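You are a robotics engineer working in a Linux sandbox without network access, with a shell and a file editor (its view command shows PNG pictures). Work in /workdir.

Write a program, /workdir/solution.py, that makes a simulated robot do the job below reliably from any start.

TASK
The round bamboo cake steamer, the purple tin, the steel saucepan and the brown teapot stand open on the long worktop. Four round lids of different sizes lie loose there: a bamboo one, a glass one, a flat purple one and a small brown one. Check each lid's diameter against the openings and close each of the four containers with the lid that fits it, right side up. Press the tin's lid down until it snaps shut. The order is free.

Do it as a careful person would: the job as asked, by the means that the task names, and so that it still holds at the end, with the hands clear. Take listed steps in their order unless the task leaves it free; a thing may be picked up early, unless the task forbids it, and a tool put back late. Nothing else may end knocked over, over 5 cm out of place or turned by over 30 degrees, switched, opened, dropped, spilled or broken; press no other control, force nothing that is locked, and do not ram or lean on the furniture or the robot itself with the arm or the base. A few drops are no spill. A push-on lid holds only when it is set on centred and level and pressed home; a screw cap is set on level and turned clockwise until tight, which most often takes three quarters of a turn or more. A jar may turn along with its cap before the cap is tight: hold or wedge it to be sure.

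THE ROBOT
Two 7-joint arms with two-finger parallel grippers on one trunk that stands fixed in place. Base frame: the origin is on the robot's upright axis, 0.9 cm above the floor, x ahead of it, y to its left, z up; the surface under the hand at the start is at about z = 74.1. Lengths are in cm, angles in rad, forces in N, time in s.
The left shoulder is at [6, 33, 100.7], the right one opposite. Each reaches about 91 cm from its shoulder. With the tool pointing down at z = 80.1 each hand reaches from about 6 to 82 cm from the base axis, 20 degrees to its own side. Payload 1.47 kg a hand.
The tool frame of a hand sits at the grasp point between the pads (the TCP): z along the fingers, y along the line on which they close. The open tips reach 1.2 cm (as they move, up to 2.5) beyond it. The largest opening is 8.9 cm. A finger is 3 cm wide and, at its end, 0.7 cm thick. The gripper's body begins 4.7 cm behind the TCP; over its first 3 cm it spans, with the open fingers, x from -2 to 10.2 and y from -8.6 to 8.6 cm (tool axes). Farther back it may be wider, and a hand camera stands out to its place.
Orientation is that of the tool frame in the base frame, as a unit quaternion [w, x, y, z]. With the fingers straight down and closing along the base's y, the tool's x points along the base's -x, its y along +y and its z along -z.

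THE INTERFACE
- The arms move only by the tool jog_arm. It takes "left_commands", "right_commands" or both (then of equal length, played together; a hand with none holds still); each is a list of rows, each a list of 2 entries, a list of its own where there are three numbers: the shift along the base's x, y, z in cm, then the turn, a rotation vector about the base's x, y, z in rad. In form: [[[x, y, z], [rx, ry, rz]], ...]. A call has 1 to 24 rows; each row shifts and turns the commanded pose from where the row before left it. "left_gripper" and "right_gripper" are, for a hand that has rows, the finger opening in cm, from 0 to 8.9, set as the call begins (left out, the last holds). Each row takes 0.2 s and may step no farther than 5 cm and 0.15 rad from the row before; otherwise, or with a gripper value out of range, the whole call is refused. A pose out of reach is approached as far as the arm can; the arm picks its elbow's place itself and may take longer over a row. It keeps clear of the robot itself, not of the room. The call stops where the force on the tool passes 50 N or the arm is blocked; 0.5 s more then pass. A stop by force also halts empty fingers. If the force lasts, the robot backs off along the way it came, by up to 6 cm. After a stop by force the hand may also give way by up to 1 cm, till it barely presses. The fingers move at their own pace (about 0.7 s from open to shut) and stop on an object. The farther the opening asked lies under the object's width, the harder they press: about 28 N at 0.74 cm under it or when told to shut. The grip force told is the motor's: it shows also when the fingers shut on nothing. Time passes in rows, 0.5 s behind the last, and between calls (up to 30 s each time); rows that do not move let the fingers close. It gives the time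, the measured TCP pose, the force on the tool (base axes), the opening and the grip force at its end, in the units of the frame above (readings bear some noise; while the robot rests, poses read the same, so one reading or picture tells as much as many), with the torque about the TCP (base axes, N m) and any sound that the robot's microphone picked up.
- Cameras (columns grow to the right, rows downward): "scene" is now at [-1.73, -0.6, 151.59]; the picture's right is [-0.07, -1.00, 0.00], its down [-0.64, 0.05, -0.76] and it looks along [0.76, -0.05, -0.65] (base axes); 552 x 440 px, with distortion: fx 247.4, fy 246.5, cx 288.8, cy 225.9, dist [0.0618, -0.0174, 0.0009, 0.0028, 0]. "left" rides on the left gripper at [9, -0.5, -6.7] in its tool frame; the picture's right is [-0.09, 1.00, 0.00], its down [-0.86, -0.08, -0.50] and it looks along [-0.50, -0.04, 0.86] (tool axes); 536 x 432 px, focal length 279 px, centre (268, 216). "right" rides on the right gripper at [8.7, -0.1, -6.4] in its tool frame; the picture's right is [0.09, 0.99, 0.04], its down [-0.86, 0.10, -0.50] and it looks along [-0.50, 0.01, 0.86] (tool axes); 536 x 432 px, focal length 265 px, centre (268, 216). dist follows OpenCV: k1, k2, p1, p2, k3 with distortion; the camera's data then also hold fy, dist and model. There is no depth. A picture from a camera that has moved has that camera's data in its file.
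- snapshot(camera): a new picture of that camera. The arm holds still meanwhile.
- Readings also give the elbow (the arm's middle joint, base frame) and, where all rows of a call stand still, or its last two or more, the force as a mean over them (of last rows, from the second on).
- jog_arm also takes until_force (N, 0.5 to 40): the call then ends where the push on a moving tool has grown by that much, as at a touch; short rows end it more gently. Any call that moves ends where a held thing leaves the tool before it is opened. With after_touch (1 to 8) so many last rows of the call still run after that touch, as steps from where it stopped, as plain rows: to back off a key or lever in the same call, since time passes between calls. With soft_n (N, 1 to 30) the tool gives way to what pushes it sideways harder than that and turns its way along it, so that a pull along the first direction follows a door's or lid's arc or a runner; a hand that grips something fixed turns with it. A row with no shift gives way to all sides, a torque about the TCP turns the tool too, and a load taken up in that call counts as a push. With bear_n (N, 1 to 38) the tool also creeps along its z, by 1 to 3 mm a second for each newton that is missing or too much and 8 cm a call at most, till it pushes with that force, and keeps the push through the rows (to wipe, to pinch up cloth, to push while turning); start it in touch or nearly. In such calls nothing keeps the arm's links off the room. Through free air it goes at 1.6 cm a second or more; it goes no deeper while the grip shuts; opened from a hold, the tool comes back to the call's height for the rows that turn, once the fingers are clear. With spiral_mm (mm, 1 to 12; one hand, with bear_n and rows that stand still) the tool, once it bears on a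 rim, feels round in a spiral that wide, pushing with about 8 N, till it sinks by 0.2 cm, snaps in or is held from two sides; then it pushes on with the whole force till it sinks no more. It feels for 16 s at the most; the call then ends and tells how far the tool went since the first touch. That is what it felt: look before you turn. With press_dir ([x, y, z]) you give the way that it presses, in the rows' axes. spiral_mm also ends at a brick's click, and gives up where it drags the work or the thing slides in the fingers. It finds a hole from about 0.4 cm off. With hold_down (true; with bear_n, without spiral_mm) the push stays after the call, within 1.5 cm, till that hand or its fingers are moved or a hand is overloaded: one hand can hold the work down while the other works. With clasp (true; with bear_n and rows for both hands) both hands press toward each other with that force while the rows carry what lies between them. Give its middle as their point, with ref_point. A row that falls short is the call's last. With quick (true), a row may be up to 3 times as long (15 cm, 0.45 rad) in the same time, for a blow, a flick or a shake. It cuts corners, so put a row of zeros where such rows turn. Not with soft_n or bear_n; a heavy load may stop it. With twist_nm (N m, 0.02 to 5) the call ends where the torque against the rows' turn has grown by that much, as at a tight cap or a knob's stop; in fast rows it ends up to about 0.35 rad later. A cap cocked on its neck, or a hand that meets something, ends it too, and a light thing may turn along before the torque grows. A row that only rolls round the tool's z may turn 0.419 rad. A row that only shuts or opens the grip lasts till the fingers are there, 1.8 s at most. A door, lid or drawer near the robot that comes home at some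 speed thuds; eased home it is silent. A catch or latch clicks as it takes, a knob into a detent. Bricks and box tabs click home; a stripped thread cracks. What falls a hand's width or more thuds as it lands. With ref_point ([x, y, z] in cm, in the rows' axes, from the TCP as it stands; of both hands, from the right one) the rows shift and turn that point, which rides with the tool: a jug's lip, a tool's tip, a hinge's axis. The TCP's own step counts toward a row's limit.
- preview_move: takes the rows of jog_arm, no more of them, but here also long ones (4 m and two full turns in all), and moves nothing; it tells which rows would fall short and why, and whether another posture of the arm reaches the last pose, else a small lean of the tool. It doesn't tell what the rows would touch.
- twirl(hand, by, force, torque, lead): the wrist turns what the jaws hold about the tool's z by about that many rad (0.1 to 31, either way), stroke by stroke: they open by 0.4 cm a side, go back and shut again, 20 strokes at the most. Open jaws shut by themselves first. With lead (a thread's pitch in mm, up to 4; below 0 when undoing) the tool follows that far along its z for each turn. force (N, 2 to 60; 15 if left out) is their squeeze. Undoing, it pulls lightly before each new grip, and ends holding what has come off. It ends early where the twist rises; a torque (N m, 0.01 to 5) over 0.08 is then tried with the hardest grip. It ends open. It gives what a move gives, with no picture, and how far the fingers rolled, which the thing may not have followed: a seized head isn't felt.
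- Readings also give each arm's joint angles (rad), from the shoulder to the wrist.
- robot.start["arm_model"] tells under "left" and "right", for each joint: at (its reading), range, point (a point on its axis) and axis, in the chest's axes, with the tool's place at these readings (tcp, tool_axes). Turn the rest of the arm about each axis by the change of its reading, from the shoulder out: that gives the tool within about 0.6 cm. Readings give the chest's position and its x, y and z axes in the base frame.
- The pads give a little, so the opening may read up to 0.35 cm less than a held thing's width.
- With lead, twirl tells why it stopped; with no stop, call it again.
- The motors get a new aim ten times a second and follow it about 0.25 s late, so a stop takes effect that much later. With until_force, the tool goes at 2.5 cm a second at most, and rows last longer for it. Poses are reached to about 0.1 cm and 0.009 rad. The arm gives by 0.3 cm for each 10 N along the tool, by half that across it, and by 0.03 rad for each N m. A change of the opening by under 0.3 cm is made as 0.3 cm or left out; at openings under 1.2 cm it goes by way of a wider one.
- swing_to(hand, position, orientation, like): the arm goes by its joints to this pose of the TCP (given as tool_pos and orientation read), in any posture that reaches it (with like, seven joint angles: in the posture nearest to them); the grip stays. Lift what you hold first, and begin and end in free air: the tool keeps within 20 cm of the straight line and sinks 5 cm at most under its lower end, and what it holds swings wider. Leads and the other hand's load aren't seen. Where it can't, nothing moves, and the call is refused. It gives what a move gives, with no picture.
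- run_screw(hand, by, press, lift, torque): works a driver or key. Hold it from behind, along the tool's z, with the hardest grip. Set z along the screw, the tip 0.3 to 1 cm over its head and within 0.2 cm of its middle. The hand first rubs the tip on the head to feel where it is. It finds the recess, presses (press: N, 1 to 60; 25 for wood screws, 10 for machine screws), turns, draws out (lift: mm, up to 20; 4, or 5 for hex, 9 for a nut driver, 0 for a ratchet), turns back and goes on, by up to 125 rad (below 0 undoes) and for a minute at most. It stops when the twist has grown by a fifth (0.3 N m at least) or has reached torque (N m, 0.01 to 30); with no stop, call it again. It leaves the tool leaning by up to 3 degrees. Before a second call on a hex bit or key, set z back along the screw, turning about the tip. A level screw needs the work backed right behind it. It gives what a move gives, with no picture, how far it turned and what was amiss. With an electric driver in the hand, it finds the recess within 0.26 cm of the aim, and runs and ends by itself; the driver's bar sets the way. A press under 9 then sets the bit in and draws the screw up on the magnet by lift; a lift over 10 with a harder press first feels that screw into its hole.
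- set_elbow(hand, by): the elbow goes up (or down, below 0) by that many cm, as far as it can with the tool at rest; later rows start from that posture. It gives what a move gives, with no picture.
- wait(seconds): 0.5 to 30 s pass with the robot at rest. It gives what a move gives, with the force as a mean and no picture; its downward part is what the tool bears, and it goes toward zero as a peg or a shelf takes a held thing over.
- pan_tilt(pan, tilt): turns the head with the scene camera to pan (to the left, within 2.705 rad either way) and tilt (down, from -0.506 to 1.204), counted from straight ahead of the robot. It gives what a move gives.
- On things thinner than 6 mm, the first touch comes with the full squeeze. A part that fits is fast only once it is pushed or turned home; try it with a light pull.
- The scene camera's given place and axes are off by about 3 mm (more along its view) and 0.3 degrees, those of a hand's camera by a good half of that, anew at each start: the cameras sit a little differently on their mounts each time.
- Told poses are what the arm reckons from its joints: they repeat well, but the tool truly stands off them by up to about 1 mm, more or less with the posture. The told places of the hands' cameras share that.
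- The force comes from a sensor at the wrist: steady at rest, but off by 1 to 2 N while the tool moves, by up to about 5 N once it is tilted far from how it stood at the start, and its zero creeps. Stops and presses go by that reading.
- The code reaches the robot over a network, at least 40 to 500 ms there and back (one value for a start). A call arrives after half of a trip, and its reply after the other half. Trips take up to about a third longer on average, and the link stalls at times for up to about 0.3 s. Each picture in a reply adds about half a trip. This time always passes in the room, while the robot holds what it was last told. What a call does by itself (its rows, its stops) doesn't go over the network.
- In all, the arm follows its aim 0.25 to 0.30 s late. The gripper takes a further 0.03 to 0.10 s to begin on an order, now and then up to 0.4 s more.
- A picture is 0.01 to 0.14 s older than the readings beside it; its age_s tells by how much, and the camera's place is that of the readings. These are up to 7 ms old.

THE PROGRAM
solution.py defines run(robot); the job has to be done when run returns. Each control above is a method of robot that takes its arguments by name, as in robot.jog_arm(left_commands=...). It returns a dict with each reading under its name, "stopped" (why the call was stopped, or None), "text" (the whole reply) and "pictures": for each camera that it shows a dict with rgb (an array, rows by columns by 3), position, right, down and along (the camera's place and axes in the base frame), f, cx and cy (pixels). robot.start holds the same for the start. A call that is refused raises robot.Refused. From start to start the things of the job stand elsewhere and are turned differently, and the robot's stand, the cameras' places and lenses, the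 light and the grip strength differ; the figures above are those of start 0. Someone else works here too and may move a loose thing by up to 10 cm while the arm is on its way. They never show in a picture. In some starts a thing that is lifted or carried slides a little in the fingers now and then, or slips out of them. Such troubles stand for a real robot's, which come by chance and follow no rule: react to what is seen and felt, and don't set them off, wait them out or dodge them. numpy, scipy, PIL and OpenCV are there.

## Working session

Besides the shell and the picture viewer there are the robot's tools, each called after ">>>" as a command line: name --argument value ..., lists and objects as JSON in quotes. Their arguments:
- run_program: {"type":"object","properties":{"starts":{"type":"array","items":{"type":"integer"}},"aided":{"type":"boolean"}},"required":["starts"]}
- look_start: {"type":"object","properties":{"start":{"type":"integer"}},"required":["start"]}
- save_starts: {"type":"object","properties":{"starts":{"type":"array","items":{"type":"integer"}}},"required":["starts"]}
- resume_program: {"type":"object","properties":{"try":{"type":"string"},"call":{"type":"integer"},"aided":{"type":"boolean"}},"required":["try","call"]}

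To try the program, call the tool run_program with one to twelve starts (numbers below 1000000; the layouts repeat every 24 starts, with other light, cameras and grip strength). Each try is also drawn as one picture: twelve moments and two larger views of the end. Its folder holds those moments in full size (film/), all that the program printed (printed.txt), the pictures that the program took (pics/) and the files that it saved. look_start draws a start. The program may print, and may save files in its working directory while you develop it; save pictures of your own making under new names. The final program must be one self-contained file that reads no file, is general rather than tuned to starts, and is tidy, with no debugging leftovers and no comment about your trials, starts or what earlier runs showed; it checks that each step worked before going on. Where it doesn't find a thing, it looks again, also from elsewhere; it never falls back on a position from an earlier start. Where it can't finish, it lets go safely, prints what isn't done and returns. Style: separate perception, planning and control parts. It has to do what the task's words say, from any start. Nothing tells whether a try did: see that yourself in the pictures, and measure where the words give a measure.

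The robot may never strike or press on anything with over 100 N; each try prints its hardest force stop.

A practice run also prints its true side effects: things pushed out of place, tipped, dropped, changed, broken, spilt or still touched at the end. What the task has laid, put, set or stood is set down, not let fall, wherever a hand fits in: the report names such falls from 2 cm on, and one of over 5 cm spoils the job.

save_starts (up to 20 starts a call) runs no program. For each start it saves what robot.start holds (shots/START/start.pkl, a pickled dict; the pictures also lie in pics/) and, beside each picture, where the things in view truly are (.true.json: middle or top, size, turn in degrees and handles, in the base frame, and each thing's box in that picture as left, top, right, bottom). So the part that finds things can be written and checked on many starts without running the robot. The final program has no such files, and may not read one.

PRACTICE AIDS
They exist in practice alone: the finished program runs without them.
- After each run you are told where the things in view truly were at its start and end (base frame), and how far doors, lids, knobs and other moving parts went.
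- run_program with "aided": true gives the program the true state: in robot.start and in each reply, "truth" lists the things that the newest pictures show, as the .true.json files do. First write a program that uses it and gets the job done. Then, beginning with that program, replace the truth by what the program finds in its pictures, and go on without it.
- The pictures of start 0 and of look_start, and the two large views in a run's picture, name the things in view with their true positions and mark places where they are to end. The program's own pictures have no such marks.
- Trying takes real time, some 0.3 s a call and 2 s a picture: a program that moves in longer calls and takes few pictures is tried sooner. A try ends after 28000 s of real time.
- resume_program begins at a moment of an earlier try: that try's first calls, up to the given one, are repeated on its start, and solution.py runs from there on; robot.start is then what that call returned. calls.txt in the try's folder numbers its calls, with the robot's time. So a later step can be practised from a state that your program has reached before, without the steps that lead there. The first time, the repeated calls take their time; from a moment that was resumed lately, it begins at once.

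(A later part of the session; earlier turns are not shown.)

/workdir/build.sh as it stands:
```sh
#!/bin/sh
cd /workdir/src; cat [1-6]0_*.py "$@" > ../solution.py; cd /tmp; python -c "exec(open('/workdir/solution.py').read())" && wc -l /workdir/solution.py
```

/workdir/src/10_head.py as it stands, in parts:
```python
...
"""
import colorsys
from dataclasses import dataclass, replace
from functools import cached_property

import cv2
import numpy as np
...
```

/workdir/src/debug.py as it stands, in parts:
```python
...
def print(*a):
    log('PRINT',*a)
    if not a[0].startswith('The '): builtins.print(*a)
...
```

```bash
cd /workdir && cat src/30_perception.py
```

```text
# ------------------------------------------------------------------ perception

FAINTEST_EDGE = 0.008   # the change of colour in a pixel, where white is 1
MOUNT_ERROR = {"left": 0.2, "right": 0.2, "scene": 0.7}    # how far off a camera may see a place
EDGE_ERROR = 2.0        # pixels; generous, since the errors of neighbouring edge points go together
LEAST_SUPPORT = 0.45
LOOP_TOP = 5.05
WORKTOP_MIDDLE = np.array([60.0, 0.0, 75.0])    # roughly: where the first search is centred
ANYWHERE = 70.0
NEARBY = 13.0           # somewhat farther than someone else moves a thing


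class View:
    """A picture, the camera that took it, and which parts of it are hidden by the robot."""

    def __init__(self, camera, picture):
        self.camera = camera
        self.position = np.array(picture["position"], float)
        self.axes = np.array([picture[axis] for axis in ("right", "down", "along")], float)
        self.focal = np.array([picture["f"], picture.get("fy", picture["f"])], float)
        self.middle = np.array([picture["cx"], picture["cy"]], float) - 0.5
        self.distortion = np.array(picture.get("dist", np.zeros(5)), float)
        rgb = np.asarray(picture["rgb"], np.float32)
        self.colours = cv2.GaussianBlur(rgb / max(np.percentile(rgb, 99), 1.0), (0, 0), 0.7).astype(np.float32)
        self.clear = np.ones(rgb.shape[:2], np.float32)

    def _bend(self, flat):
        """Apply the lens's distortion."""
        if not self.distortion.any():
            return flat
        k1, k2, p1, p2, k3 = self.distortion
        x, y = np.moveaxis(flat, -1, 0)
        r2 = np.minimum(x * x + y * y, 3.0)
        radial = 1 + r2 * (k1 + r2 * (k2 + r2 * k3))
        return np.stack([x * radial + 2 * p1 * x * y + p2 * (r2 + 2 * x * x),
                         y * radial + 2 * p2 * x * y + p1 * (r2 + 2 * y * y)], -1)

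    def project(self, points):
        local = (np.asarray(points) - self.position) @ self.axes.T
        return self._bend(local[..., :2] / np.maximum(local[..., 2:], 0.1)) * self.focal + self.middle

    def pixels_per_cm(self, point):
        return self.focal[0] / max(np.linalg.norm(point - self.position), 5.0)

    def facing(self, circle):
        """How squarely an upright wall along this circle faces the camera, from -1 to 1."""
        sights = self.position - circle
        return (sights[:, 0] * np.cos(AROUND) + sights[:, 1] * np.sin(AROUND)) / np.linalg.norm(sights, axis=1)

    def rays(self, pixels):
        """Unit vectors along which these pixels look."""
        flat = bent = (pixels - self.middle) / self.focal
        for _ in range(4):
            flat = flat + bent - self._bend(flat)
        rays = np.column_stack([flat, np.ones(len(flat))]) @ self.axes
        return rays / np.linalg.norm(rays, axis=1, keepdims=True)

    def on_level(self, rays, z):
        """Where these rays meet the level plane at this height."""
        return self.position + rays * (z - self.position[2]) / np.minimum(rays[:, 2:], -0.01)

    def outline(self, points):
        return cv2.convexHull(np.clip(self.project(points), -1e4, 1e4).round().astype(np.int32))

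    def hide_balls(self, centres, radii):
        rows, columns = self.clear.shape
        grid = np.mgrid[1.5:rows:4, 1.5:columns:4][::-1]
        offsets = centres - self.position
        tangents = np.sum(offsets ** 2, axis=1) - radii ** 2
        outside = tangents > 0
        hit = self.rays(grid.reshape(2, -1).T) @ offsets[outside].T > np.sqrt(tangents[outside])
        free = ~hit.any(axis=1).reshape(grid.shape[1:])
        self.clear *= cv2.resize(free.astype(np.float32), (columns, rows))

    def hide_thing(self, thing):
        cv2.fillConvexPoly(self.clear, self.outline(thing.hull(0.35)), 0.0)

    def colours_at(self, pixels):
        return self._read(self.colours, pixels).reshape(*pixels.shape[:-1], 3)

    def shows(self, pixels):
        return self._read(self.clear, pixels).reshape(pixels.shape[:-1]) > 0.9

    @staticmethod
    def _read(layer, pixels):
        return cv2.remap(layer, pixels.reshape(len(pixels), -1, 2).astype(np.float32), None, cv2.INTER_LINEAR)

    @cached_property
    def gradients(self):
        return [cv2.Scharr(self.colours, -1, *order, scale=1 / 32) for order in ((1, 0), (0, 1))]

    @cached_property
    def edges(self):
        """The rays through the pixels on edges, and the rays one pixel farther along each edge."""
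        dx, dy = self.gradients
        grain = max(np.median(np.hypot(dx, dy).max(axis=2)), 0.003)
        thin = cv2.Canny(*((d / grain * 100).astype(np.int16) for d in (dx, dy)), 200, 350, L2gradient=True)
        rows, columns = np.nonzero((thin > 0) & (self.clear > 0.9))
        cos2, sin2 = (cv2.GaussianBlur(part.sum(axis=2), (0, 0), 1.5)[rows, columns]
                      for part in (dx * dx - dy * dy, 2 * dx * dy))
        across = np.arctan2(sin2, cos2) / 2
        pixels = np.column_stack([columns, rows])
        return self.rays(pixels), self.rays(pixels + np.column_stack([-np.sin(across), np.cos(across)]))


class Trace:
    """What one view shows along short spokes across one ring of a thing: the edge points near it."""

    def __init__(self, view, thing, ring, leeway):
        self.view, self.ring = view, ring
        self.pixels = self._pixels(thing)
        tangents = np.roll(self.pixels, -1, axis=0) - np.roll(self.pixels, 1, axis=0)
        self.outward = tangents[:, ::-1] * [-1, 1] / (np.linalg.norm(tangents, axis=1, keepdims=True) + 1e-9)
        self.reach = max(leeway * view.pixels_per_cm(thing.centre), 2.0)
        self.steps = np.arange(-np.ceil(self.reach) - 3, np.ceil(self.reach) + 3.1, 0.5)
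        spokes = self.pixels[:, None] + self.steps[:, None] * self.outward[:, None]
        self.in_view = view.shows(spokes[:, np.abs(self.steps) <= 2]).all(axis=1)
        if ring.walled:
            self.in_view &= view.facing(thing.circle(ring.radius, ring.height)) < 0.0
        colours = gaussian_filter1d(view.colours_at(spokes), 0.7, axis=0, mode="wrap")
        if ring.line:
            change = -8 * gaussian_filter1d(colours, 2.0, axis=1, order=2, mode="nearest", truncate=6)
        else:
            change = -2 * gaussian_filter1d(colours, 1.4, axis=1, order=1, mode="nearest")
        strength = change @ ring.tint if ring.tint else np.sqrt(np.mean(change ** 2, axis=2))
        self.strength = np.maximum(strength, 0) * view.shows(spokes)

    def _pixels(self, thing):
        return self.view.project(thing.circle(self.ring.radius, self.ring.height))

    def crossings(self, thing):
        """How far out, in pixels, this thing's ring would cross each spoke."""
        return np.sum((self._pixels(thing) - self.pixels) * self.outward, axis=1)

    @cached_property
    def edge(self):
        """Which spokes cross an edge, and how far out."""
        before, here, after = self.strength[:, :-2], self.strength[:, 1:-1], self.strength[:, 2:]
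        steps = self.steps[1:-1]
        peaks = here * ((here >= before) & (here > after) & (np.abs(steps) <= self.reach))
        best = (np.arange(len(peaks)), np.argmax(peaks * np.exp(-(steps / self.reach) ** 2), axis=1))
        between = (after[best] - before[best]) / np.maximum(2 * here[best] - before[best] - after[best], 1e-9)
        return self.in_view & (peaks[best] > FAINTEST_EDGE), steps[best[1]] + between / 4

    def misses(self, thing):
        found, places = self.edge
        return (self.crossings(thing) - places)[found]

    def hits(self, thing):
        found, places = self.edge
        return found & (np.abs(self.crossings(thing) - places) < 0.8)


def align(view, thing, leeway, growth):
    """The thing, shifted and sized within these limits so that its rings meet the most edges in the view."""
    grid = np.mgrid[-8:9, -8:9, -4:5].reshape(3, -1).T
    cell = leeway / 8

    def changed(cells):
        return replace(thing, centre=thing.centre + cell * level(cells), scale=thing.scale + growth * cells[2] / 4)

    scores = -0.02 * np.sum(grid ** 2, axis=1)
    for ring in thing.kind.rings:
        trace = Trace(view, thing, ring, 1.5 * leeway + growth * thing.radius)
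        edginess = gaussian_filter1d(trace.strength ** 2 / (trace.strength ** 2 + 9 * FAINTEST_EDGE ** 2),
                                     0.5 + cell * view.pixels_per_cm(thing.centre), axis=1)
        crossings = grid @ np.array([trace.crossings(changed(unit)) for unit in np.eye(3)])
        columns = np.clip(np.round(2 * (crossings - trace.steps[0])), 0, len(trace.steps) - 1).astype(int)
        scores += edginess[np.arange(len(edginess)), columns].sum(axis=1)
    return changed(grid[np.argmax(scores)])


def fit(guess, views, leeway=0.8, height=0.5, size=0.002, lean=0.0):
    """Fit a thing's rings to the views. Height, size and lean tell how unsure the guess is of these.

    Each camera may see the thing in a slightly different place; the result lies between them.
    """
    cameras = sorted({view.camera for view in views})
    mounts = np.repeat([MOUNT_ERROR[camera] for camera in cameras], 3) * (len(cameras) > 1)
    spreads = np.array([5.0, 5.0, height, size, lean, lean, *mounts])
    unknowns = np.flatnonzero(spreads)

    def placed(state, camera=None):
        change = state * spreads
        shift = change[6:].reshape(-1, 3)[cameras.index(camera)] if camera else 0.0
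        return replace(guess, centre=guess.centre + change[:3] + shift, scale=guess.scale + change[3],
                       lean=tuple(change[4:6]))

    def misses(state):
        things = {camera: placed(state, camera) for camera in cameras}
        return np.concatenate([trace.misses(things[trace.view.camera]) for trace in traces])

    state = np.zeros(len(spreads))
    expected = [align(view, guess, leeway, 2 * np.hypot(size, height / np.linalg.norm(guess.centre - view.position)))
                for view in views]
    widest = 0.15 + lean * guess.radius
    for share, tolerance in ((1.0, 2.0), (0.7, 1.2), (0.4, 0.8), (0.0, 0.6)):
        traces = [Trace(view, thing, ring, share * widest)
                  for view, thing in zip(views, expected) for ring in guess.kind.rings]
        for _ in range(2):
            miss = misses(state)
            slopes = np.column_stack([(misses(state + 1e-3 * unit) - miss) / 1e-3
                                      for unit in np.eye(len(state))[unknowns]])
            step = np.zeros(len(unknowns))
            for slack in tolerance * np.array([4, 2, 1, 1]):
                weighted = slopes.T / (1 + ((miss + slopes @ step) / slack) ** 2) / EDGE_ERROR ** 2
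                step = -np.linalg.solve(weighted @ slopes + np.eye(len(step)), weighted @ miss + state[unknowns])
            state[unknowns] += step
        expected = [placed(state, view.camera) for view in views]
    hits = np.array([trace.hits(placed(state, trace.view.camera)) for trace in traces])
    in_view = max(sum(trace.in_view.sum() for trace in traces), 1)
    return replace(placed(state), support=hits.sum() / in_view, cover=hits.any(axis=0).mean())


def votes_for_centre(guess, views, bins):
    """How much edge curves round each cell near the guess as its first ring would."""
    votes = np.zeros((len(bins) - 1, len(bins) - 1))
    for view in views:
        rays, next_rays = view.edges
        points = view.on_level(rays, guess.centre[2])
        along = view.on_level(next_rays, guess.centre[2]) - points
        lengths = np.linalg.norm(along, axis=1) + 1e-9
        for side in (-1, 1):
            offsets = points + side * guess.radius * np.cross(along, UP) / lengths[:, None] - guess.centre
            votes += np.histogram2d(offsets[:, 0], offsets[:, 1], bins, weights=np.minimum(lengths, 0.3))[0]
    return cv2.GaussianBlur(votes, (0, 0), 1.3) - cv2.GaussianBlur(votes, (0, 0), 4.0)


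def likely_places(guess, views, distance, height, size, count=5):
    """The likeliest places for the thing within this distance of the guess."""
    bins = np.arange(-distance, distance + 0.1, 0.5)
    variants = [replace(guess.shifted(rise * UP), scale=guess.scale + growth)
                for rise in ((-height, 0, height) if height > 0.5 else (0,))
                for growth in ((-size, 0, size) if size > 0.01 else (0,))]
    votes = np.array([votes_for_centre(variant, views, bins) for variant in variants])
    most = votes.max(axis=0)
    peaks = np.argwhere((most > 0) & (most == cv2.dilate(most, np.ones((9, 9)))))
    peaks = peaks[np.argsort(-most[tuple(peaks.T)])[:count]]
    return [variants[np.argmax(votes[:, i, j])].shifted(level(bins[[i, j]] + 0.25)) for i, j in peaks]


def has_its_colour(thing, views):
    """False if the views show a colour there that the thing does not have."""
    paint = thing.kind.paint
    circle = thing.circle(paint.radius, paint.height)
    colours = []
    for view in views:
        pixels = view.project(circle)
        colours.extend(view.colours_at(pixels)[view.shows(pixels) & (not paint.on_wall or view.facing(circle) > 0.2)])
    if len(colours) < 15:
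        return True
    hue, saturation, _ = colorsys.rgb_to_hsv(*np.median(colours, axis=0))
    return all(low <= value <= high for value, (low, high) in zip((360 * hue, saturation), paint.colour))


def find(guess, views, distance=0.0, height=0.4, size=0.002, lean=0.0, cover=0.4):
    """The thing as the views show it, at the guess or within this distance of it, or else None."""
    def confirmed(place):
        thing = fit(place, views, 0.8, height, size, lean)
        if (thing.support > LEAST_SUPPORT and thing.cover > cover and has_its_colour(thing, views)
                and abs(thing.foot[2] - guess.foot[2]) < 0.5 + 1.5 * height
                and abs(thing.scale - guess.scale) < 0.01 + 2 * size):
            return thing
        return None

    unmoved = confirmed(guess)
    if not distance or (unmoved and unmoved.support > 0.7):
        return unmoved
    things = [unmoved, *map(confirmed, likely_places(guess, views, distance, height, size))]
    return max(filter(None, things), key=lambda thing: thing.support * thing.cover, default=None)


def share_in_view(thing, views):
    """The share of the thing's first ring that at least one of the views could show."""
    ring = thing.kind.rings[0]
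    circle = thing.circle(ring.radius, ring.height)
    return np.any([view.shows(view.project(circle)) for view in views], axis=0).mean()


def arms_turn(thing, views):
    """The heading in which a teapot's spout and handle stand out from it."""
    orange, seen = np.zeros((2, len(AROUND)))
    for view in views:
        for distance, _, bottom, top in thing.kind.arms:
            for height in np.linspace(bottom + 1, top - 1, 4):
                pixels = view.project(thing.circle(distance, height))
                red, _, blue = view.colours_at(pixels).T
                orange += view.shows(pixels) * np.clip((red - blue) / (red + blue + 0.05), 0.1, 0.3)
                seen += view.shows(pixels)
    both_ends = np.prod(((orange + 0.2) / (seen + 1)).reshape(2, -1), axis=0)
    return AROUND[np.argmax(gaussian_filter1d(both_ends, 1, mode="wrap")
                            - gaussian_filter1d(both_ends, 6, mode="wrap"))]


def loop_turn(lid, view):
    """The heading of a lid's loop: the way along which the two edges of a plain strip run."""
    turns = np.arange(0, 180) * DEG
    along, across = np.mgrid[-1.7:1.71:0.1, -0.6:0.61:0.05]
    scores = []
    for turn in turns:
        strip = (along[..., None] * heading(turn) + across[..., None] * heading(turn + np.pi / 2)
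                 + (LOOP_TOP - 0.15 * along[..., None] ** 2) * UP)
        light = view.colours_at(view.project(lid.foot + lid.scale * strip)) @ LIGHT
        edges = np.abs(np.diff(light, axis=1).mean(axis=0))
        roughness = np.abs(np.diff(light[:, 7:-7], axis=0)).mean()
        scores.append(np.sqrt(edges[:8].max() * edges[-8:].max()) - roughness)
    return turns[np.argmax(gaussian_filter1d(scores, 2.0, mode="wrap"))]


def change_at(thing, before, after):
    """How much the thing's edges differ between two views from one place: 0 if not, 1 if wholly."""
    region = np.zeros_like(before.clear)
    cv2.fillConvexPoly(region, before.outline(thing.hull(1.0)), 1.0)
    region = region * cv2.erode(before.clear * after.clear, np.ones((3, 3))) > 0.9
    old, new = (np.stack(view.gradients, -1)[region] for view in (before, after))
    return np.sum((old - new) ** 2) / (np.sum(old ** 2 + new ** 2 + FAINTEST_EDGE ** 2) + 1e-9)


def with_turn(thing, views):
    """The thing with the heading of its loop or spout, if it has one, taken from the views."""
    if thing.kind.arms:
        return replace(thing, turn=arms_turn(thing, views))
    if thing.kind.handle and thing.kind.handle.is_loop:
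        loop = thing.circle(2.0, LOOP_TOP)
        best = max(views, key=lambda view: view.shows(view.project(loop)).mean() ** 4 * view.pixels_per_cm(loop[0]))
        return replace(thing, turn=loop_turn(thing, best))
    return thing


class Worktop:
    """Keeps track of where the things are."""

    def __init__(self):
        self.things = {}
        self.middle = WORKTOP_MIDDLE

    def __getitem__(self, kind):
        return self.things[kind]

    def note(self, thing):
        self.things[thing.kind] = thing

    def others(self, kind):
        return [thing for thing in self.things.values() if thing.kind != kind]

    def beneath(self, kind):
        """The container on which this lid lies, if any."""
        lid = self.things.get(kind)
        if kind in LIDS and lid and lid.foot[2] > self.middle[2] + 3.0:
            return next((thing for thing in self.others(kind)
                         if thing.kind in CONTAINERS and level_distance(thing.centre, lid.centre) < 3.0), None)
        return None

    def uncovered(self):
        """All kinds of things but the containers whose rims lie under a lid."""
        covered = [container.kind for container in map(self.beneath, LIDS) if container]
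        return [kind for kind in LIDS + CONTAINERS if kind not in covered]

    def follow(self, thing):
        """Note a thing's new place. A lid that has gone far at its height has gone with its container."""
        container, shift = self.beneath(thing.kind), thing.centre - self[thing.kind].centre
        if container and abs(shift[2]) < 1.5 < np.linalg.norm(shift):
            self.note(container.shifted(level(shift)))
        self.note(thing)

    def search(self, views):
        """Look for everything all over the views, and tell which kinds were not found."""
        missing = [kind for kind in LIDS if not self._search_for(kind, views)]
        return missing + [kind for kind in CONTAINERS if kind in self.uncovered() and not self._search_for(kind, views)]

    def _search_for(self, kind, views):
        known = self.things.get(kind)
        if known:
            thing = (find(known, views, NEARBY, lean=0.05 * bool(self.beneath(kind)), cover=0.55)
                     or find(known.standing_at(self.middle), views, ANYWHERE, cover=0.55))
            if thing:
                self.follow(with_turn(thing, views))
        else:
            guess = Thing(kind, np.zeros(3)).standing_at(self.middle)
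            thing = find(guess, views, ANYWHERE, height=0.5 if len(self.things) > 2 else 1.2, size=0.04, cover=0.6)
            if thing:
                self.note(with_turn(thing, views))
                feet = [other.foot[2] for other in self.things.values() if not self.beneath(other.kind)]
                self.middle = level(self.middle) + np.median(feet) * UP
        return thing is not None

    def notice_moves(self, view, but):
        """Follow what the view clearly shows in a new place, and tell whether there was any such thing."""
        moved = False
        for kind in self.uncovered():
            known = self.things.get(kind)
            if kind != but and known and share_in_view(known, [view]) > 0.7:
                thing = find(known, [view], NEARBY, height=0.1, cover=0.5)
                if thing and thing.support > 0.6 and level_distance(thing.centre, known.centre) > 2.0:
                    self.follow(known.shifted(level(thing.centre - known.centre)))
                    moved = True
        return moved
```

```bash
cd /workdir && cat src/40_planning.py src/50_control.py
```

```text
# ------------------------------------------------------------------ planning

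LONGEST_STRETCH = 63.6
CARRY_HEIGHT = 22.0             # of a lid or of the finger tips above the worktop, clear of the tin
CAMERA_DOWN = 30 * DEG          # the hand's tilt at which its camera looks straight down
CLASP_GAP = 1.2                 # between each hand and a flat lid before they close in
PARKED = {hand: Pose(np.array([44.0, 35.0 * SIDE[hand], 112.0]), 0.0, CAMERA_DOWN) for hand in HANDS}
LOOKOUTS = [PARKED] + [{hand: Pose(np.array([x, y * SIDE[hand], z]), 0.0, CAMERA_DOWN) for hand in HANDS}
                       for x, y, z in ((62.0, 18.0, 112.0), (46.0, 16.0, 110.0), (64.0, 34.0, 114.0))]


def match_lids(lids, containers):
    """Pair each container with the lid whose diameter just covers its opening; the push-on lid comes last."""
    overlaps = np.array([[2 * (lid.radius - container.radius) for lid in lids] for container in containers])
    rows, columns = linear_sum_assignment(np.minimum(np.abs(overlaps.reshape(len(containers), len(lids)) - 0.6), 3) ** 2)
    pairs = [(lids[j], containers[i]) for i, j in zip(rows, columns) if -0.9 < overlaps[i, j] < 2.0]
    return sorted(pairs, key=lambda pair: pair[0].kind.snaps)


def cylinders(things):
    """The room that the things take up, as upright cylinders (x, y, radius, top)."""
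    parts = []
    for thing in things:
        radius, height = thing.kind.body
        shapes = [(0.0, radius, height)] + [(0.0, 2.2, height + 2.5)] * bool(thing.kind.handle)
        shapes += [(end * distance, radius, top) for distance, radius, _, top in thing.kind.arms for end in (-1, 1)]
        for distance, radius, top in thing.scale * np.array(shapes):
            parts.append([*(thing.foot + distance * heading(thing.turn))[:2], radius, thing.foot[2] + top])
    return np.array(parts).reshape(-1, 4)


def clearance(pose, opening, obstacles):
    """How near the hand comes to any of the cylinders."""
    balls = hand_balls(opening)
    centres = pose.to_base(balls[:, :3])[:, None]
    beside = np.linalg.norm(centres[..., :2] - obstacles[:, :2], axis=2) - obstacles[:, 2]
    above = centres[..., 2] - obstacles[:, 3]
    return np.min(np.hypot(np.maximum(beside, 0), np.maximum(above, 0)) - balls[:, 3:], initial=99.0)


@dataclass(frozen=True)
class Grasp:
    """A way to take a lid: one hand pinches its handle, or two shut hands clasp its edge."""
    hands: tuple
    yaw: float
    tilt: float

    def poses(self, lid, above=0.0):
        foot, handle = lid.foot + above * UP, lid.kind.handle
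        if handle:
            behind = handle.tip_behind * (45 * DEG - self.tilt) / (45 * DEG - CAMERA_DOWN)
            tips = foot + lid.scale * handle.tip_height * UP - behind * heading(self.yaw)
            return {self.hands[0]: Pose(foot, self.yaw, self.tilt).placing(lowest_tip(handle.width), tips)}
        to_left = (lid.radius + CLASP_GAP) * heading(self.yaw + np.pi / 2)
        return {hand: Pose(foot, self.yaw - side * 12 * DEG, self.tilt, -side * 20 * DEG)
                .placing(lowest_tip(0.0) + [0.0, side * FINGER_THICKNESS, 0.0], foot + side * to_left)
                for hand, side in SIDE.items()}

    def turned_to(self, container):
        """The same hold, turned the way in which the arms reach the container best."""
        return replace(self, yaw=bearing(self.hands[0], container.centre)) if len(self.hands) == 1 else self

    def slack(self, lid, above=0.0):
        """How much farther the arms could stretch."""
        return LONGEST_STRETCH - max(stretch(hand, pose) for hand, pose in self.poses(lid, above).items())


def possible_grasps(lid):
    """Grasps for the lid, each with how awkward it is for the arms."""
    if not lid.kind.handle:
        for turn, lean in product(range(-30, 31, 10), (0, 4, 8, 12)):
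            yield Grasp(HANDS, turn * DEG, (45 + lean) * DEG), (3 * abs(turn) + 4 * lean) * DEG
        return
    for hand, lean in product(HANDS, range(0, 21, 5)):
        ahead = bearing(hand, lid.centre)
        turns = np.arange(-90, 91, 7.5) * DEG
        if lid.kind.handle.is_loop:
            turns = (lid.turn - ahead) % np.pi - np.array([0, np.pi])
        for turn in turns[np.abs(turns) < 105 * DEG]:
            yield Grasp((hand,), ahead + turn, CAMERA_DOWN + lean * DEG), abs(turn) + 4 * lean * DEG


def choose_grasp(lid, container, obstacles):
    """The easiest grasp that keeps clear of the other things and also reaches the container."""
    opening = lid.kind.handle.opening if lid.kind.handle else 0.0
    carried = lid.standing_at(container.foot + CARRY_HEIGHT * UP)
    options = []
    for grasp, awkwardness in possible_grasps(lid):
        slack = min(grasp.slack(lid), grasp.slack(lid, carried.foot[2] - lid.foot[2]),
                    grasp.turned_to(container).slack(carried))
        room = min(clearance(pose, opening, obstacles) for pose in grasp.poses(lid).values())
        way = sum(level_distance(SHOULDER[grasp.hands[0]], thing.centre) for thing in (lid, container))
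        if slack > 0 and room > 0:
            options.append((awkwardness + 0.1 * way + 0.3 * max(2.0 - slack, 0) + max(2.5 - room, 0) ** 2, grasp))
    if not options:
        raise StepFailed("no hand has the room and the reach for it")
    return min(options, key=lambda option: option[0])[1]


def way_out(lid, obstacles):
    """The shortest level shift that takes the lid out from under whatever overhangs it."""
    tall = obstacles[obstacles[:, 3] > lid.foot[2] + 6.8]
    low = obstacles[obstacles[:, 3] > lid.foot[2] + 2.5]

    def gap(shift, parts):
        return np.min(np.linalg.norm(parts[:, :2] - (lid.centre + shift)[:2], axis=1) - parts[:, 2] - lid.radius,
                      initial=99.0)

    def cost(shift):
        crowding = max(1.3 - gap(shift, tall), 0) + max(min(gap(0.0, low), 0.5) - gap(shift, low), 0)
        return 10 * crowding + np.linalg.norm(shift) + 0.7 * max(-shift[0], 0)

    return min((length * heading(angle) for length in np.arange(0, 12.1, 0.5) for angle in AROUND[::4]), key=cost)


def sighting_offsets(grasp, lid):
    """Where to hold the lid, from over its container, so that the hand cameras see the rim past it."""
    back, left = -heading(grasp.yaw), heading(grasp.yaw + np.pi / 2)
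    offsets = [(7.0 + 0.65 * lid.radius) * back]
    if len(grasp.hands) == 1:
        offsets.insert(0, (4.0 + 0.8 * lid.radius) * back - SIDE[grasp.hands[0]] * (5.0 + lid.radius) * left)
    return offsets


def reaching(hand, tips, least_tilt):
    """The pose with the shut finger tips at this place that leans no more than the arm's reach demands."""
    for tilt in np.arange(least_tilt, 66 * DEG, 3 * DEG):
        pose = Pose(tips, bearing(hand, tips), tilt).placing(lowest_tip(0.0), tips)
        if stretch(hand, pose) < LONGEST_STRETCH - 1.0:
            return pose
    raise StepFailed("it is out of reach")


def nearer_hand(thing):
    return "left" if thing.centre[1] > 0 else "right"


def inspection_poses(hand, lid):
    """Two poses above a lid from which the hand's camera sees how it leans."""
    ahead = heading(bearing(hand, lid.centre))
    return [reaching(hand, lid.centre + height * UP - back * ahead, CAMERA_DOWN)
            for height, back in ((11.0, 1.0), (14.0, 11.0))]


# ------------------------------------------------------------------ control

MAX_ROWS = 24
NO_TURN = [0.0, 0.0, 0.0]
STILL = [[0.0, 0.0, 0.0], NO_TURN]
TOUCH = 3.0
SET_DOWN = 4.0
BUMP = 6.0
CLASP_FORCE = 10.0
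HARDEST_PRESS = 37.0


class FellShort(StepFailed):
    """An arm could not follow its rows."""


class Arms:
    """Moves the hands, takes pictures and keeps the robot's latest readings."""

    def __init__(self, robot):
        self.robot = robot
        self.state = robot.start

    def pose(self, hand):
        return Pose.from_reading(self.state[hand + "_tool_pos"], self.state[hand + "_orientation"])

    def opening(self, hand):
        return self.state[hand + "_grip_width"]

    def force(self, hand):
        return np.array(self.state[hand + "_force"], float)

    def view(self, camera):
        view = View(camera, self.robot.snapshot(camera=camera)["pictures"][camera])
        for hand in HANDS:
            elbow = np.array(self.state[hand + "_elbow"], float)
            view.hide_balls(*arm_balls(hand, self.pose(hand), self.opening(hand), elbow))
        return view

    def _call(self, control, **arguments):
        """Make one call. Tell whether an asked-for touch ended it; any other stop is a failure."""
        try:
            self.state = getattr(self.robot, control)(**arguments)
        except self.robot.Refused as refusal:
            raise StepFailed(f"a move was refused: {refusal}") from refusal
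        stopped = self.state["stopped"]
        if stopped and "as was asked" not in stopped:
            raise StepFailed(stopped)
        if not stopped and "out of reach" in self.state["text"]:
            raise FellShort("a pose was out of reach")
        return bool(stopped)

    def jog(self, rows, opening=None, **options):
        """Play each hand's rows, and tell whether a touch ended them."""
        for first in range(0, len(next(iter(rows.values()))), MAX_ROWS):
            arguments = {hand + "_commands": rows[hand][first:first + MAX_ROWS] for hand in rows}
            if opening is not None:
                arguments.update({hand + "_gripper": float(opening) for hand in rows})
            if self._call("jog_arm", **arguments, **options):
                return True
        return False

    def move(self, goals, stride=4.5, swing=0.14, **options):
        """Take each hand along a straight line to its pose, easing in and out."""
        starts = {hand: self.pose(hand) for hand in goals}
        strides = 0.0
        for hand, goal in goals.items():
            start = starts[hand]
            turn = abs(goal.yaw - start.yaw) + np.hypot(goal.tilt - start.tilt, goal.roll - start.roll)
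            strides = max(strides, np.linalg.norm(goal.position - start.position) / stride, turn / swing)
        steps = np.array([0.5, *np.ones(max(int(np.ceil(strides)) - 1, 0)), 0.5])
        shares = np.concatenate([[0.0], np.cumsum(steps) / steps.sum()])
        rows = {}
        for hand, goal in goals.items():
            path = [starts[hand].toward(goal, share) for share in shares]
            rows[hand] = [[(b.position - a.position).tolist(),
                           Rotation.from_matrix(b.axes @ a.axes.T).as_rotvec().tolist()]
                          for a, b in zip(path, path[1:])]
        return self.jog(rows, **options)

    def shift(self, shifts, stride=4.5, **options):
        """Shift each hand without turning it."""
        count = max(int(np.ceil(max(map(np.linalg.norm, shifts.values())) / stride)), 1)
        return self.jog({hand: [[(shift / count).tolist(), NO_TURN]] * count for hand, shift in shifts.items()},
                        **options)

    def set_opening(self, hand, opening):
        self.jog({hand: [STILL] * 4}, opening)

    def rise(self, hands, z):
        """Lift those of the hands that are under this height straight up to it."""
        goals = {hand: self.pose(hand).at_height(z) for hand in hands if self.pose(hand).position[2] < z - 0.5}
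        for hand in goals:
            while stretch(hand, goals[hand]) > LONGEST_STRETCH + 0.5 and goals[hand].tilt < 70 * DEG:
                goals[hand] = replace(goals[hand], tilt=goals[hand].tilt + 2 * DEG)
        if goals:
            self.move(goals, stride=3.0)

    def travel(self, goals, z, opening=None):
        """Take the hands to their poses by way of this height, feeling their way down from it."""
        self.rise(goals, z)
        high = {hand: goal.at_height(max(goal.position[2], z)) for hand, goal in goals.items()}
        self.move(high, opening=opening)
        if any(goal.position[2] < z - 0.3 for goal in goals.values()):
            self.descend(goals)

    def descend(self, goals):
        if self.move(goals, stride=1.0, until_force=BUMP):
            raise StepFailed("the hand met something on its way down")

    def unwind(self, hand):
        """In free air, bring a twisted upper arm back to the posture with the elbow on top."""
        if abs(self.state[hand + "_joint angles"][2]) < 0.45:
            return
        pose = self.pose(hand)
        ahead = bearing(hand, pose.position)
        like = [-SIDE[hand] * ahead, 0.0, 0.0, 2.0, 0.0, 0.8, SIDE[hand] * (pose.yaw - ahead)]
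        with suppress(StepFailed):
            self._call("swing_to", hand=hand, position=pose.position.tolist(),
                       orientation=[float(part) for part in self.state[hand + "_orientation"]],
                       like=[float(angle) for angle in like])

    def face_worktop(self):
        """Aim the head, and roll both wrists, each the way that its joint allows, till the cameras lead."""
        self._call("pan_tilt", pan=0.0, tilt=0.78)
        turns = {hand: SIDE[hand] * ((np.pi / 2 - SIDE[hand] * self.pose(hand).yaw) % (2 * np.pi) - np.pi / 2)
                 for hand in HANDS}
        count = max(int(np.ceil(max(map(abs, turns.values())) / 0.145)), 1)
        self.jog({hand: [[STILL[0], [0.0, 0.0, turn / count]]] * count for hand, turn in turns.items()})

    def press_till_snap(self, hand):
        """From just above a lid, press harder step by step, giving way sideways. Tell whether it snapped."""
        idle = self.force(hand)
        if not self.shift({hand: -3.0 * UP}, 0.25, until_force=TOUCH):
            raise StepFailed("the finger tips did not meet the lid")
        pressed, snapped = np.zeros(3), False
        while not snapped and pressed[2] > -6.0 and (push := self.force(hand) - idle)[2] < HARDEST_PRESS:
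            step = 0.02 * level(push) - (0.4 if push[2] < 28.0 else 0.2) * UP
            self.jog({hand: [[step.tolist(), NO_TURN], STILL, STILL]})
            pressed += step
            snapped = any(sound in str(self.state.get("heard")) for sound in ("snap", "click"))
        self.shift({hand: UP - pressed}, 0.5)
        return snapped


class Hold:
    """A lid in the hands: where it is in them, and how it is moved."""

    def __init__(self, arms, grasp, lid):
        self.arms, self.grasp, self.hands = arms, grasp, grasp.hands
        self.note(lid)

    def note(self, lid):
        """Take this as the lid's present place."""
        self._lid = lid
        self._in_hands = {hand: self.arms.pose(hand).to_tool(lid.centre) for hand in self.hands}

    @property
    def lid(self):
        places = [self.arms.pose(hand).to_base(point) for hand, point in self._in_hands.items()]
        return replace(self._lid, centre=np.mean(places, axis=0))

    def carry_to(self, foot, stride=3.0, **options):
        """Shift the lid to this place, and tell whether a touch ended the move."""
        return self.carry(foot - self.lid.foot, stride, **options)


class Pinch(Hold):
    """One hand holds a lid by its knob or loop."""

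    def take(self, lid):
        arms, (hand,), goals = self.arms, self.hands, self.grasp.poses(lid)
        if arms.move(goals, stride=0.3, until_force=TOUCH):
            if arms.pose(hand).position[2] > goals[hand].position[2] + 1.4:
                raise StepFailed("the fingers came down on the handle")
            arms.shift({hand: 0.25 * UP})
        arms.set_opening(hand, 0.0)
        if abs(arms.opening(hand) - lid.scale * lid.kind.handle.width) > 0.45:
            raise StepFailed("the fingers did not close on the handle")
        self.note(lid)

    def carry(self, shift, stride, **options):
        return self.arms.move({hand: self.arms.pose(hand).shifted(shift) for hand in self.hands}, stride, **options)

    def bring_over(self, container):
        self.grasp = self.grasp.turned_to(container)
        (hand,), place = self.hands, level(container.centre) + self.lid.centre[2] * UP
        goal = replace(self.arms.pose(hand), yaw=self.grasp.yaw).placing(self._in_hands[hand], place)
        self.arms.move({hand: goal}, stride=3.0, swing=0.1)

    def let_go(self):
        self.arms.set_opening(self.hands[0], self.lid.kind.handle.opening)


class Clasp(Hold):
    """The tips of both shut hands press a flat lid between them."""

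    def _span(self):
        return self.arms.pose("left").position - self.arms.pose("right").position

    def _spread(self, by):
        self.arms.shift({hand: SIDE[hand] * by * heading(self.grasp.yaw + np.pi / 2) for hand in HANDS}, 0.3)

    def _press(self, shift, rows, **options):
        row = [(shift / rows).tolist(), NO_TURN]
        touched = self.arms.jog({hand: [row] * rows for hand in HANDS}, clasp=True, bear_n=CLASP_FORCE,
                                ref_point=(self._span() / 2).tolist(), **options)
        if np.linalg.norm(self._span()) < 2 * self.lid.radius + 1.0:
            raise StepFailed("the lid is not between the hands")
        return touched

    def take(self, lid, on_worktop=True):
        self.arms.descend(self.grasp.poses(lid, 1.4 if on_worktop else 0.7))
        for hand in HANDS if on_worktop else ():
            if not self.arms.shift({hand: -2.0 * UP}, 0.15, until_force=TOUCH):
                raise StepFailed("the finger tips did not meet the worktop")
            self.arms.shift({hand: 0.25 * UP})
        if abs(self._span()[2]) > 0.6:
            raise StepFailed("a hand came down on the lid")
        self._spread(0.3 - CLASP_GAP)
        self._press(np.zeros(3), 6)
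        self.note(lid)

    def carry(self, shift, stride, **options):
        goal = self.lid.centre + shift
        for _ in range(4):
            with suppress(FellShort):
                rest = goal - self.lid.centre
                return self._press(rest, int(np.linalg.norm(rest) / min(stride, 0.8)) + 1, **options)
        raise FellShort("the arms cannot carry the lid there")

    def bring_over(self, container):
        self.carry(level(container.centre - self.lid.centre), 3.0)

    def let_go(self):
        self._spread(1.5)
```

```bash
cd /workdir && cat src/60_job.py src/debug.py
```

```text
# ------------------------------------------------------------------ the job

ATTEMPTS = 5
LOOKS = 7
MOST_CHANGE = 0.3


class Job:
    """Closes the containers one by one, checking each step and trying again where one fails."""

    def __init__(self, robot):
        self.arms = Arms(robot)
        self.worktop = Worktop()
        self.hold = None
        self.resting_places = {}
        self.closed = set()

    @property
    def carry_z(self):
        return self.worktop.middle[2] + CARRY_HEIGHT

    def travel(self, goals, opening=WIDE_OPEN):
        """Take these hands to their poses, and any other hand out of the way."""
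        for hand in HANDS:
            if hand not in goals and np.linalg.norm(self.arms.pose(hand).position - PARKED[hand].position) > 2.0:
                self.arms.travel({hand: PARKED[hand]}, self.carry_z + 3.0)
                self.arms.unwind(hand)
        self.arms.travel(goals, self.carry_z + 3.0, opening)

    def survey(self):
        """Look for all things, from one place after another till none is missing. Tell which are."""
        earlier, missing = [], LIDS + CONTAINERS
        for lookout in LOOKOUTS:
            self.travel(lookout)
            for hand in HANDS:
                self.arms.unwind(hand)
            views = [self.arms.view(camera) for camera in (*HANDS, "scene")]
            if earlier or self.worktop.things:
                missing = self.worktop.search(earlier + views)
            if not missing:
                break
            earlier = views[:2]
        return missing

    def approach(self, lid_kind, container_kind):
        """Come down to just above the lid in stages, starting over whenever something has moved."""
        opening = lid_kind.handle.opening if lid_kind.handle else 0.0
        for _ in range(LOOKS):
            planned = lid = self.worktop[lid_kind]
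            grasp = choose_grasp(lid, self.worktop[container_kind], cylinders(self.worktop.others(lid_kind)))
            lean = 0.05 * bool(self.worktop.beneath(lid_kind))
            views = []
            for above, tolerance in ((max(self.carry_z - lid.foot[2] - 2.0, 7.0), 1.5), (7.0, 0.6), (2.5, 0.35)):
                if views:
                    self.arms.descend(grasp.poses(lid, above))
                else:
                    self.travel(grasp.poses(lid, above), opening)
                others_moved = self.worktop.notice_moves(self.arms.view("scene"), but=lid_kind)
                fresh = [self.arms.view(hand) for hand in grasp.hands]
                seen = find(lid, fresh, NEARBY, lean=lean, cover=0.3)
                if not seen and not views:
                    raise StepFailed("the lid is not where it was seen")
                if not seen:
                    break
                stayed = level_distance(seen.centre, lid.centre) < tolerance
                lid = with_turn(seen, fresh) if above > 5.0 else seen
                self.worktop.follow(lid)
                if others_moved or not stayed or abs(np.sin(lid.turn - planned.turn)) > 0.07:
                    break
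                views += fresh
            else:
                return grasp, find(lid, views, size=0.005, lean=lean) or lid
        raise StepFailed("the lid does not lie still")

    def see_held_lid(self, firm=False):
        """Look where the lid is in the hands, and return those views with the lid blanked out."""
        views = [self.arms.view(hand) for hand in self.hold.hands]
        lid = find(self.hold.lid, views, height=0.2, cover=0.25)
        if not firm:
            lid = lid or find(self.hold.lid, views, 3.0, height=0.5, lean=0.05, cover=0.25)
        if not lid and not firm:
            raise StepFailed("the lid is not in the hand")
        if lid:
            self.hold.note(lid)
        for view in views:
            view.hide_thing(self.hold.lid)
        return views

    def pick_up(self, lid_kind, container_kind):
        grasp, lid = self.approach(lid_kind, container_kind)
        on_worktop = not self.worktop.beneath(lid_kind)
        if lid_kind.handle:
            self.hold = Pinch(self.arms, grasp, lid)
            self.hold.take(lid)
        else:
            self.hold = Clasp(self.arms, grasp, lid)
            self.hold.take(lid, on_worktop)
        self.see_held_lid()
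        self.worktop.notice_moves(self.scene_view(), but=lid_kind)
        aside = way_out(self.hold.lid, cylinders(self.worktop.others(lid_kind))) if on_worktop else np.zeros(3)
        if on_worktop:
            self.resting_places[lid_kind] = self.hold.lid.foot + aside
        self.hold.carry(0.8 * UP, 0.6)
        if aside.any():
            self.hold.carry(aside + min(0.3 * np.linalg.norm(aside), 1.0) * UP, 1.0)
        self.hold.carry(3.0 * UP, 0.6)
        self.see_held_lid()
        self.raise_lid()

    def raise_lid(self):
        self.hold.carry((self.carry_z - self.hold.lid.foot[2]) * UP, 2.5)

    def scene_view(self):
        view = self.arms.view("scene")
        view.hide_thing(self.hold.lid)
        return view

    def sight(self, container):
        """Measure the container's rim past the held lid, with the cameras that also measure the lid."""
        views = []
        for offset in sighting_offsets(self.hold.grasp, self.hold.lid):
            self.hold.carry_to(level(container.centre) + offset + self.carry_z * UP)
            fresh = self.see_held_lid()
            seen = find(container, fresh, NEARBY, cover=0.3)
            if not seen or level_distance(seen.centre, container.centre) > 2.0:
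                return seen
            views += fresh
        return find(seen, views, size=0.005)

    def place(self, container_kind):
        """Set the held lid on its container, and keep holding it till it sits at the right depth."""
        hold = self.hold
        for _ in range(LOOKS):
            self.raise_lid()
            expected = self.worktop[container_kind]
            if hold.grasp.turned_to(expected).slack(hold.lid.shifted(level(expected.centre - hold.lid.centre))) < -0.8:
                raise StepFailed("the container is out of reach with this grasp")
            hold.bring_over(expected)
            before = self.scene_view()
            container = self.sight(expected) or self.look_past_lid(expected)
            self.worktop.note(container)
            if level_distance(container.centre, expected.centre) < 2.0 and self.lower_onto(container, before):
                return
        raise StepFailed("the lid does not go into its seat")

    def look_past_lid(self, container):
        """Take the lid out of the way, and look for a container that has gone from where it was."""
        self.hold.carry(np.array([40.0 - self.hold.lid.centre[0], 0.0, 0.0]), 3.0)
        views = self.see_held_lid() + [self.scene_view()]
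        seen = find(container, views, NEARBY + 3.0)
        if not seen or level_distance(seen.centre, container.centre) < 2.0:
            raise StepFailed("the container's rim cannot be made out")
        return seen

    def lower_onto(self, container, before):
        """Lower the lid unless the container has moved since the view. Tell whether it reached its seat."""
        hold = self.hold
        seat = hold.lid.seated_on(container).foot
        hold.carry_to(level(seat) + self.carry_z * UP)
        if change_at(container, before, self.scene_view()) > MOST_CHANGE:
            return False
        self.see_held_lid(firm=True)
        if hold.carry_to(seat + 3.5 * UP, 1.0, until_force=BUMP):
            return False
        self.see_held_lid(firm=True)
        if change_at(container, before, self.scene_view()) > MOST_CHANGE:
            return False
        hold.carry_to(seat + 1.5 * UP, 0.7)
        hold.carry_to(seat + 1.3 * UP, 0.2)
        touched = hold.carry_to(seat - 0.9 * UP, 0.2, until_force=SET_DOWN)
        return (touched and abs(hold.lid.foot[2] - seat[2]) < 0.4
                and change_at(container, before, self.scene_view()) < MOST_CHANGE)

    def let_go(self):
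        hold, self.hold = self.hold, None
        self.worktop.note(hold.lid)
        hold.let_go()

    def is_seated(self, lid_kind, container_kind):
        """Look closely whether the lid lies level in its seat."""
        container = self.worktop.beneath(lid_kind)
        if not container or container.kind != container_kind:
            return False
        lid = self.worktop[lid_kind]
        hand, views = nearer_hand(lid), []
        for pose in inspection_poses(hand, lid):
            self.travel({hand: pose.at_height(max(pose.position[2], self.carry_z + 2.8))})
            views.append(self.arms.view(hand))
        seen = find(lid, views, NEARBY, lean=0.05)
        if not seen:
            raise StepFailed("the lid does not show on its container")
        self.worktop.follow(seen)
        return np.hypot(*seen.lean) < 0.01 + 0.18 / seen.radius and seen.foot[2] < lid.seated_on(container).foot[2] + 0.6

    def press_shut(self, lid_kind):
        lid = self.worktop[lid_kind]
        hand = nearer_hand(lid)
        pose = reaching(hand, lid.centre + 5.0 * UP, 10 * DEG)
        self.travel({hand: pose}, opening=0.0)
        seen = find(lid, [self.arms.view(hand)])
        if not seen or level_distance(seen.centre, lid.centre) > 0.8:
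            raise StepFailed("the lid is not where it was seen")
        self.arms.descend({hand: pose.placing(lowest_tip(0.0), seen.centre + 1.5 * UP)})
        if not self.arms.press_till_snap(hand):
            raise StepFailed("the lid did not snap")

    def recover(self):
        """Set a lid that is still in the hands down where it lay, let go and lift the hands clear."""
        if self.hold:
            with suppress(StepFailed):
                lid = self.hold.lid
                if lid.foot[2] > self.worktop.middle[2] + 5.0:
                    self.raise_lid()
                    rest = lid.standing_at(self.resting_places[lid.kind])
                    rest = rest.shifted(way_out(rest, cylinders(self.worktop.others(lid.kind))))
                    self.hold.carry_to(level(rest.foot) + self.carry_z * UP)
                self.hold.carry((self.worktop.middle[2] - 0.5 - self.hold.lid.foot[2]) * UP, 0.5, until_force=TOUCH)
            with suppress(StepFailed):
                self.let_go()
        with suppress(StepFailed):
            self.arms.rise(HANDS, self.carry_z + 3.0)

    def close(self, lid_kind, container_kind):
        for attempt in range(ATTEMPTS):
            try:
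                if attempt and {lid_kind, container_kind} & set(self.survey()):
                    raise StepFailed("the lid or its container is not to be seen")
                if not self.is_seated(lid_kind, container_kind):
                    self.pick_up(lid_kind, container_kind)
                    self.place(container_kind)
                    self.let_go()
                    if not self.is_seated(lid_kind, container_kind):
                        raise StepFailed("the lid does not lie level in its seat")
                if lid_kind.snaps:
                    self.press_shut(lid_kind)
                self.closed.add(container_kind)
                return
            except StepFailed as failure:
                print(f"Closing the {container_kind.name}, attempt {attempt + 1}: {failure}.")
                self.recover()

    def do(self):
        self.arms.face_worktop()
        self.survey()
        lids, containers = ([self.worktop[kind] for kind in kinds if kind in self.worktop.things]
                            for kinds in (LIDS, CONTAINERS))
        pairs = match_lids(lids, containers)
        for lid, container in pairs:
            print(f"The {lid.kind.name} ({2 * lid.radius:.1f} cm) fits the {container.kind.name} "
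                  f"({2 * container.radius:.1f} cm).")
        for lid, container in pairs:
            self.close(lid.kind, container.kind)
            self.survey()


def run(robot):
    job = Job(robot)
    try:
        job.do()
    except StepFailed as failure:
        print(f"Stopped: {failure}.")
        job.recover()
    still_open = [kind.name for kind in CONTAINERS if kind not in job.closed]
    print(f"Not done: closing the {', the '.join(still_open)}." if still_open else "All four containers are closed.")


# ---- development wrapper (not part of the final program)
import pickle, traceback, inspect, time, builtins
np.set_printoptions(precision=2,suppress=True,linewidth=200)
_LOG=open('log.txt','w'); _T={}; _META=[]; _S={'t':0,'arms':None}
def log(*a): builtins.print('%6.1f'%_S['t'],*a,file=_LOG,flush=True)
def print(*a):
    log('PRINT',*a)
    if not a[0].startswith('The '): builtins.print(*a)
_NAME={BAMBOO_LID:'steamer lid',STEAMER:'bamboo steamer',GLASS_LID:'saucepan lid',SAUCEPAN:'saucepan',BROWN_LID:'teapot lid',TEAPOT:'teapot',PURPLE_LID:'tin lid',TIN:'purple milk powder tin'}
def _C(k):
    n=_NAME[k]
    if n not in _T: return np.zeros(3)
    t=_T[n]; c=np.array(t['centre'],float); c[2]=(t['foot_top_z'][0]+t['foot_top_z'][1]+t['centre'][2])/3-t['size'][2]/2 if t['tilt']==0 else t['centre'][2]-t['size'][2]/2
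    if n=='saucepan':
        d=level(np.array(t['handles'][0])-c); c=c-8.38*d/np.linalg.norm(d)
    if n=='teapot': c=c+0.4*heading(t['yaw']*DEG)
    return c
def _who(d=2):
    return '<'.join([f.function for f in inspect.stack(0)[d:d+7] if f.function in Job.__dict__ or f.function in('notice_moves','take')][:2])
class _R:
    def __init__(s,r): s.r=r; s.start=r.start; s.Refused=r.Refused
    def __getattr__(s,n):
        def f(**k):
            try: r=getattr(s.r,n)(**k)
            except s.Refused as e: log('!! REFUSED',n,e); raise
            if n=='snapshot':
                held=_S['job'].hold and _NAME[_S['job'].hold.lid.kind]
                for t in r.get('truth',[]):
                    o=_T.get(t['name'])
                    if o and t['name']!=held and np.linalg.norm(np.array(o['centre'])-t['centre'])>0.25: log('MOVED',t['name'],o['centre'],t['centre'],'tilt',t['tilt'],'yaw',o['yaw'],t['yaw'],_who())
                    _T[t['name']]=t
                _META.append(dict(cam=k['camera'],tag=_who(),truth=dict(_T),held=held and (held,_S['job'].hold.lid.centre.tolist()),state={a:v for a,v in _S['job'].arms.state.items() if a not in('pictures','truth')}))
                return {a:v for a,v in r.items() if a!='truth'}
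            _S['t']=r['time_s']
            if r.get('heard') or (r['stopped'] and 'as was asked' not in r['stopped']) or 'leant' in r['text'] or 'out of reach' in r['text']: log('!!',n,r.get('heard'),r['stopped'],[l for l in r['text'].split('\n') if 'leant' in l or 'reach' in l],_who())
            for h in HANDS:
                if h+'_commands' in k or k.get('hand')==h:
                    p=Pose.from_reading(r[h+'_tool_pos'],r[h+'_orientation'])
                    log('    .',n[:5],h[0],p.position,'ytr',np.round(np.array([p.yaw,p.tilt,p.roll])/DEG,1),'F',np.array(r[h+'_force']),'w',r[h+'_grip_width'],'q',np.array(r[h+'_joint angles']).round(1),'e',np.array(r[h+'_elbow']).round(),'TOUCH' if r['stopped'] else '',_who())
            return r
        return f
_find=find
def find(guess,views,*a,**k):
    t0=time.process_time(); f=_find(guess,views,*a,**k); w=_who()
    if not(w.startswith('notice') and f and level_distance(f.centre,guess.centre)<2):
        log('  find',guess.kind.name,''.join(v.camera[0] for v in views),'#%d'%(len(_META)-1),w,*(['NONE',guess.foot,_C(guess.kind)] if not f else ['d',f.centre-guess.centre,'err',f.foot-_C(f.kind),'s %.3f sup %.2f cov %.2f lean %.1f'%(f.scale,f.support,f.cover,np.hypot(*f.lean)/DEG)]),'%.1fs'%(time.process_time()-t0))
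    return f
_change=change_at
def change_at(t,a,b):
    c=_change(t,a,b); log('  change',t.kind.name,'#%d'%(len(_META)-1),'%.2f'%c,'off %.1f'%level_distance(t.centre,_C(t.kind)),'h %.1f'%(_S['job'].hold.lid.foot[2]-t.centre[2])); return c
_choose=choose_grasp
def choose_grasp(l,c,o):
    g=_choose(l,c,o); log('GRASP',l.kind.name,l.foot,g.hands,round(g.yaw/DEG),round(g.tilt/DEG),'room %.1f'%min(clearance(p,l.kind.handle.opening if l.kind.handle else 0,o) for p in g.poses(l).values()),'out',way_out(l,o)); return g
_lower=Job.lower_onto
def lower_onto(s,c,b):
    r=_lower(s,c,b); l=s.hold.lid; log('SEAT',l.kind.name,r,'believed',l.foot-l.seated_on(c).foot,'true',_C(l.kind)-_C(c.kind),_T.get(_NAME[l.kind],{}).get('tilt')); return r
Job.lower_onto=lower_onto
_seated=Job.is_seated
def is_seated(s,l,c):
    b=s.worktop.beneath(l); r=_seated(s,l,c)
    if b: log('CHECK',l.name,r,'lean %.1f'%(np.hypot(*s.worktop[l].lean)/DEG),'dz %.2f'%(s.worktop[l].foot[2]-s.worktop[l].seated_on(b).foot[2]),'true',_C(l)-_C(c),_T.get(_NAME[l],{}).get('tilt'))
    return r
Job.is_seated=is_seated
_init=Job.__init__
def __init__(s,r): _init(s,r); _S['job']=s
Job.__init__=__init__
_run=run
def run(robot):
    _S['rng']=np.random.default_rng(int(robot.start['pictures']['left']['f']*10))
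    try: _run(_R(robot))
    except Exception: log(traceback.format_exc()); raise
    finally: pickle.dump(_META,open('meta.pkl','wb')); _LOG.close()
```

```bash
cd /workdir && python - <<'E'
p='src/10_head.py'; s=open(p).read()
s=s.replace("import colorsys\nfrom dataclasses","import colorsys\nfrom contextlib import suppress\nfrom dataclasses").replace("from functools import cached_property\n","from functools import cached_property\nfrom itertools import product\n")
open(p,'w').write(s)
E
./build.sh; python -m pyflakes solution.py 2>&1 | head; python - <<'E'
import ast,builtins,symtable
src=open('/workdir/solution.py').read()
ns={}; exec(src,ns)
def walk(t):
    for s in t.get_symbols():
        if s.is_global() and s.is_referenced() and s.get_name() not in ns and not hasattr(builtins,s.get_name()): print('undefined',s.get_name(),t.get_name())
    for c in t.get_children(): walk(c)
walk(symtable.symtable(src,'s','exec'))
E
./build.sh debug.py
```

```text
1305 /workdir/solution.py
python3.13: No module named pyflakes
undefined hand top
1379 /workdir/solution.py
```

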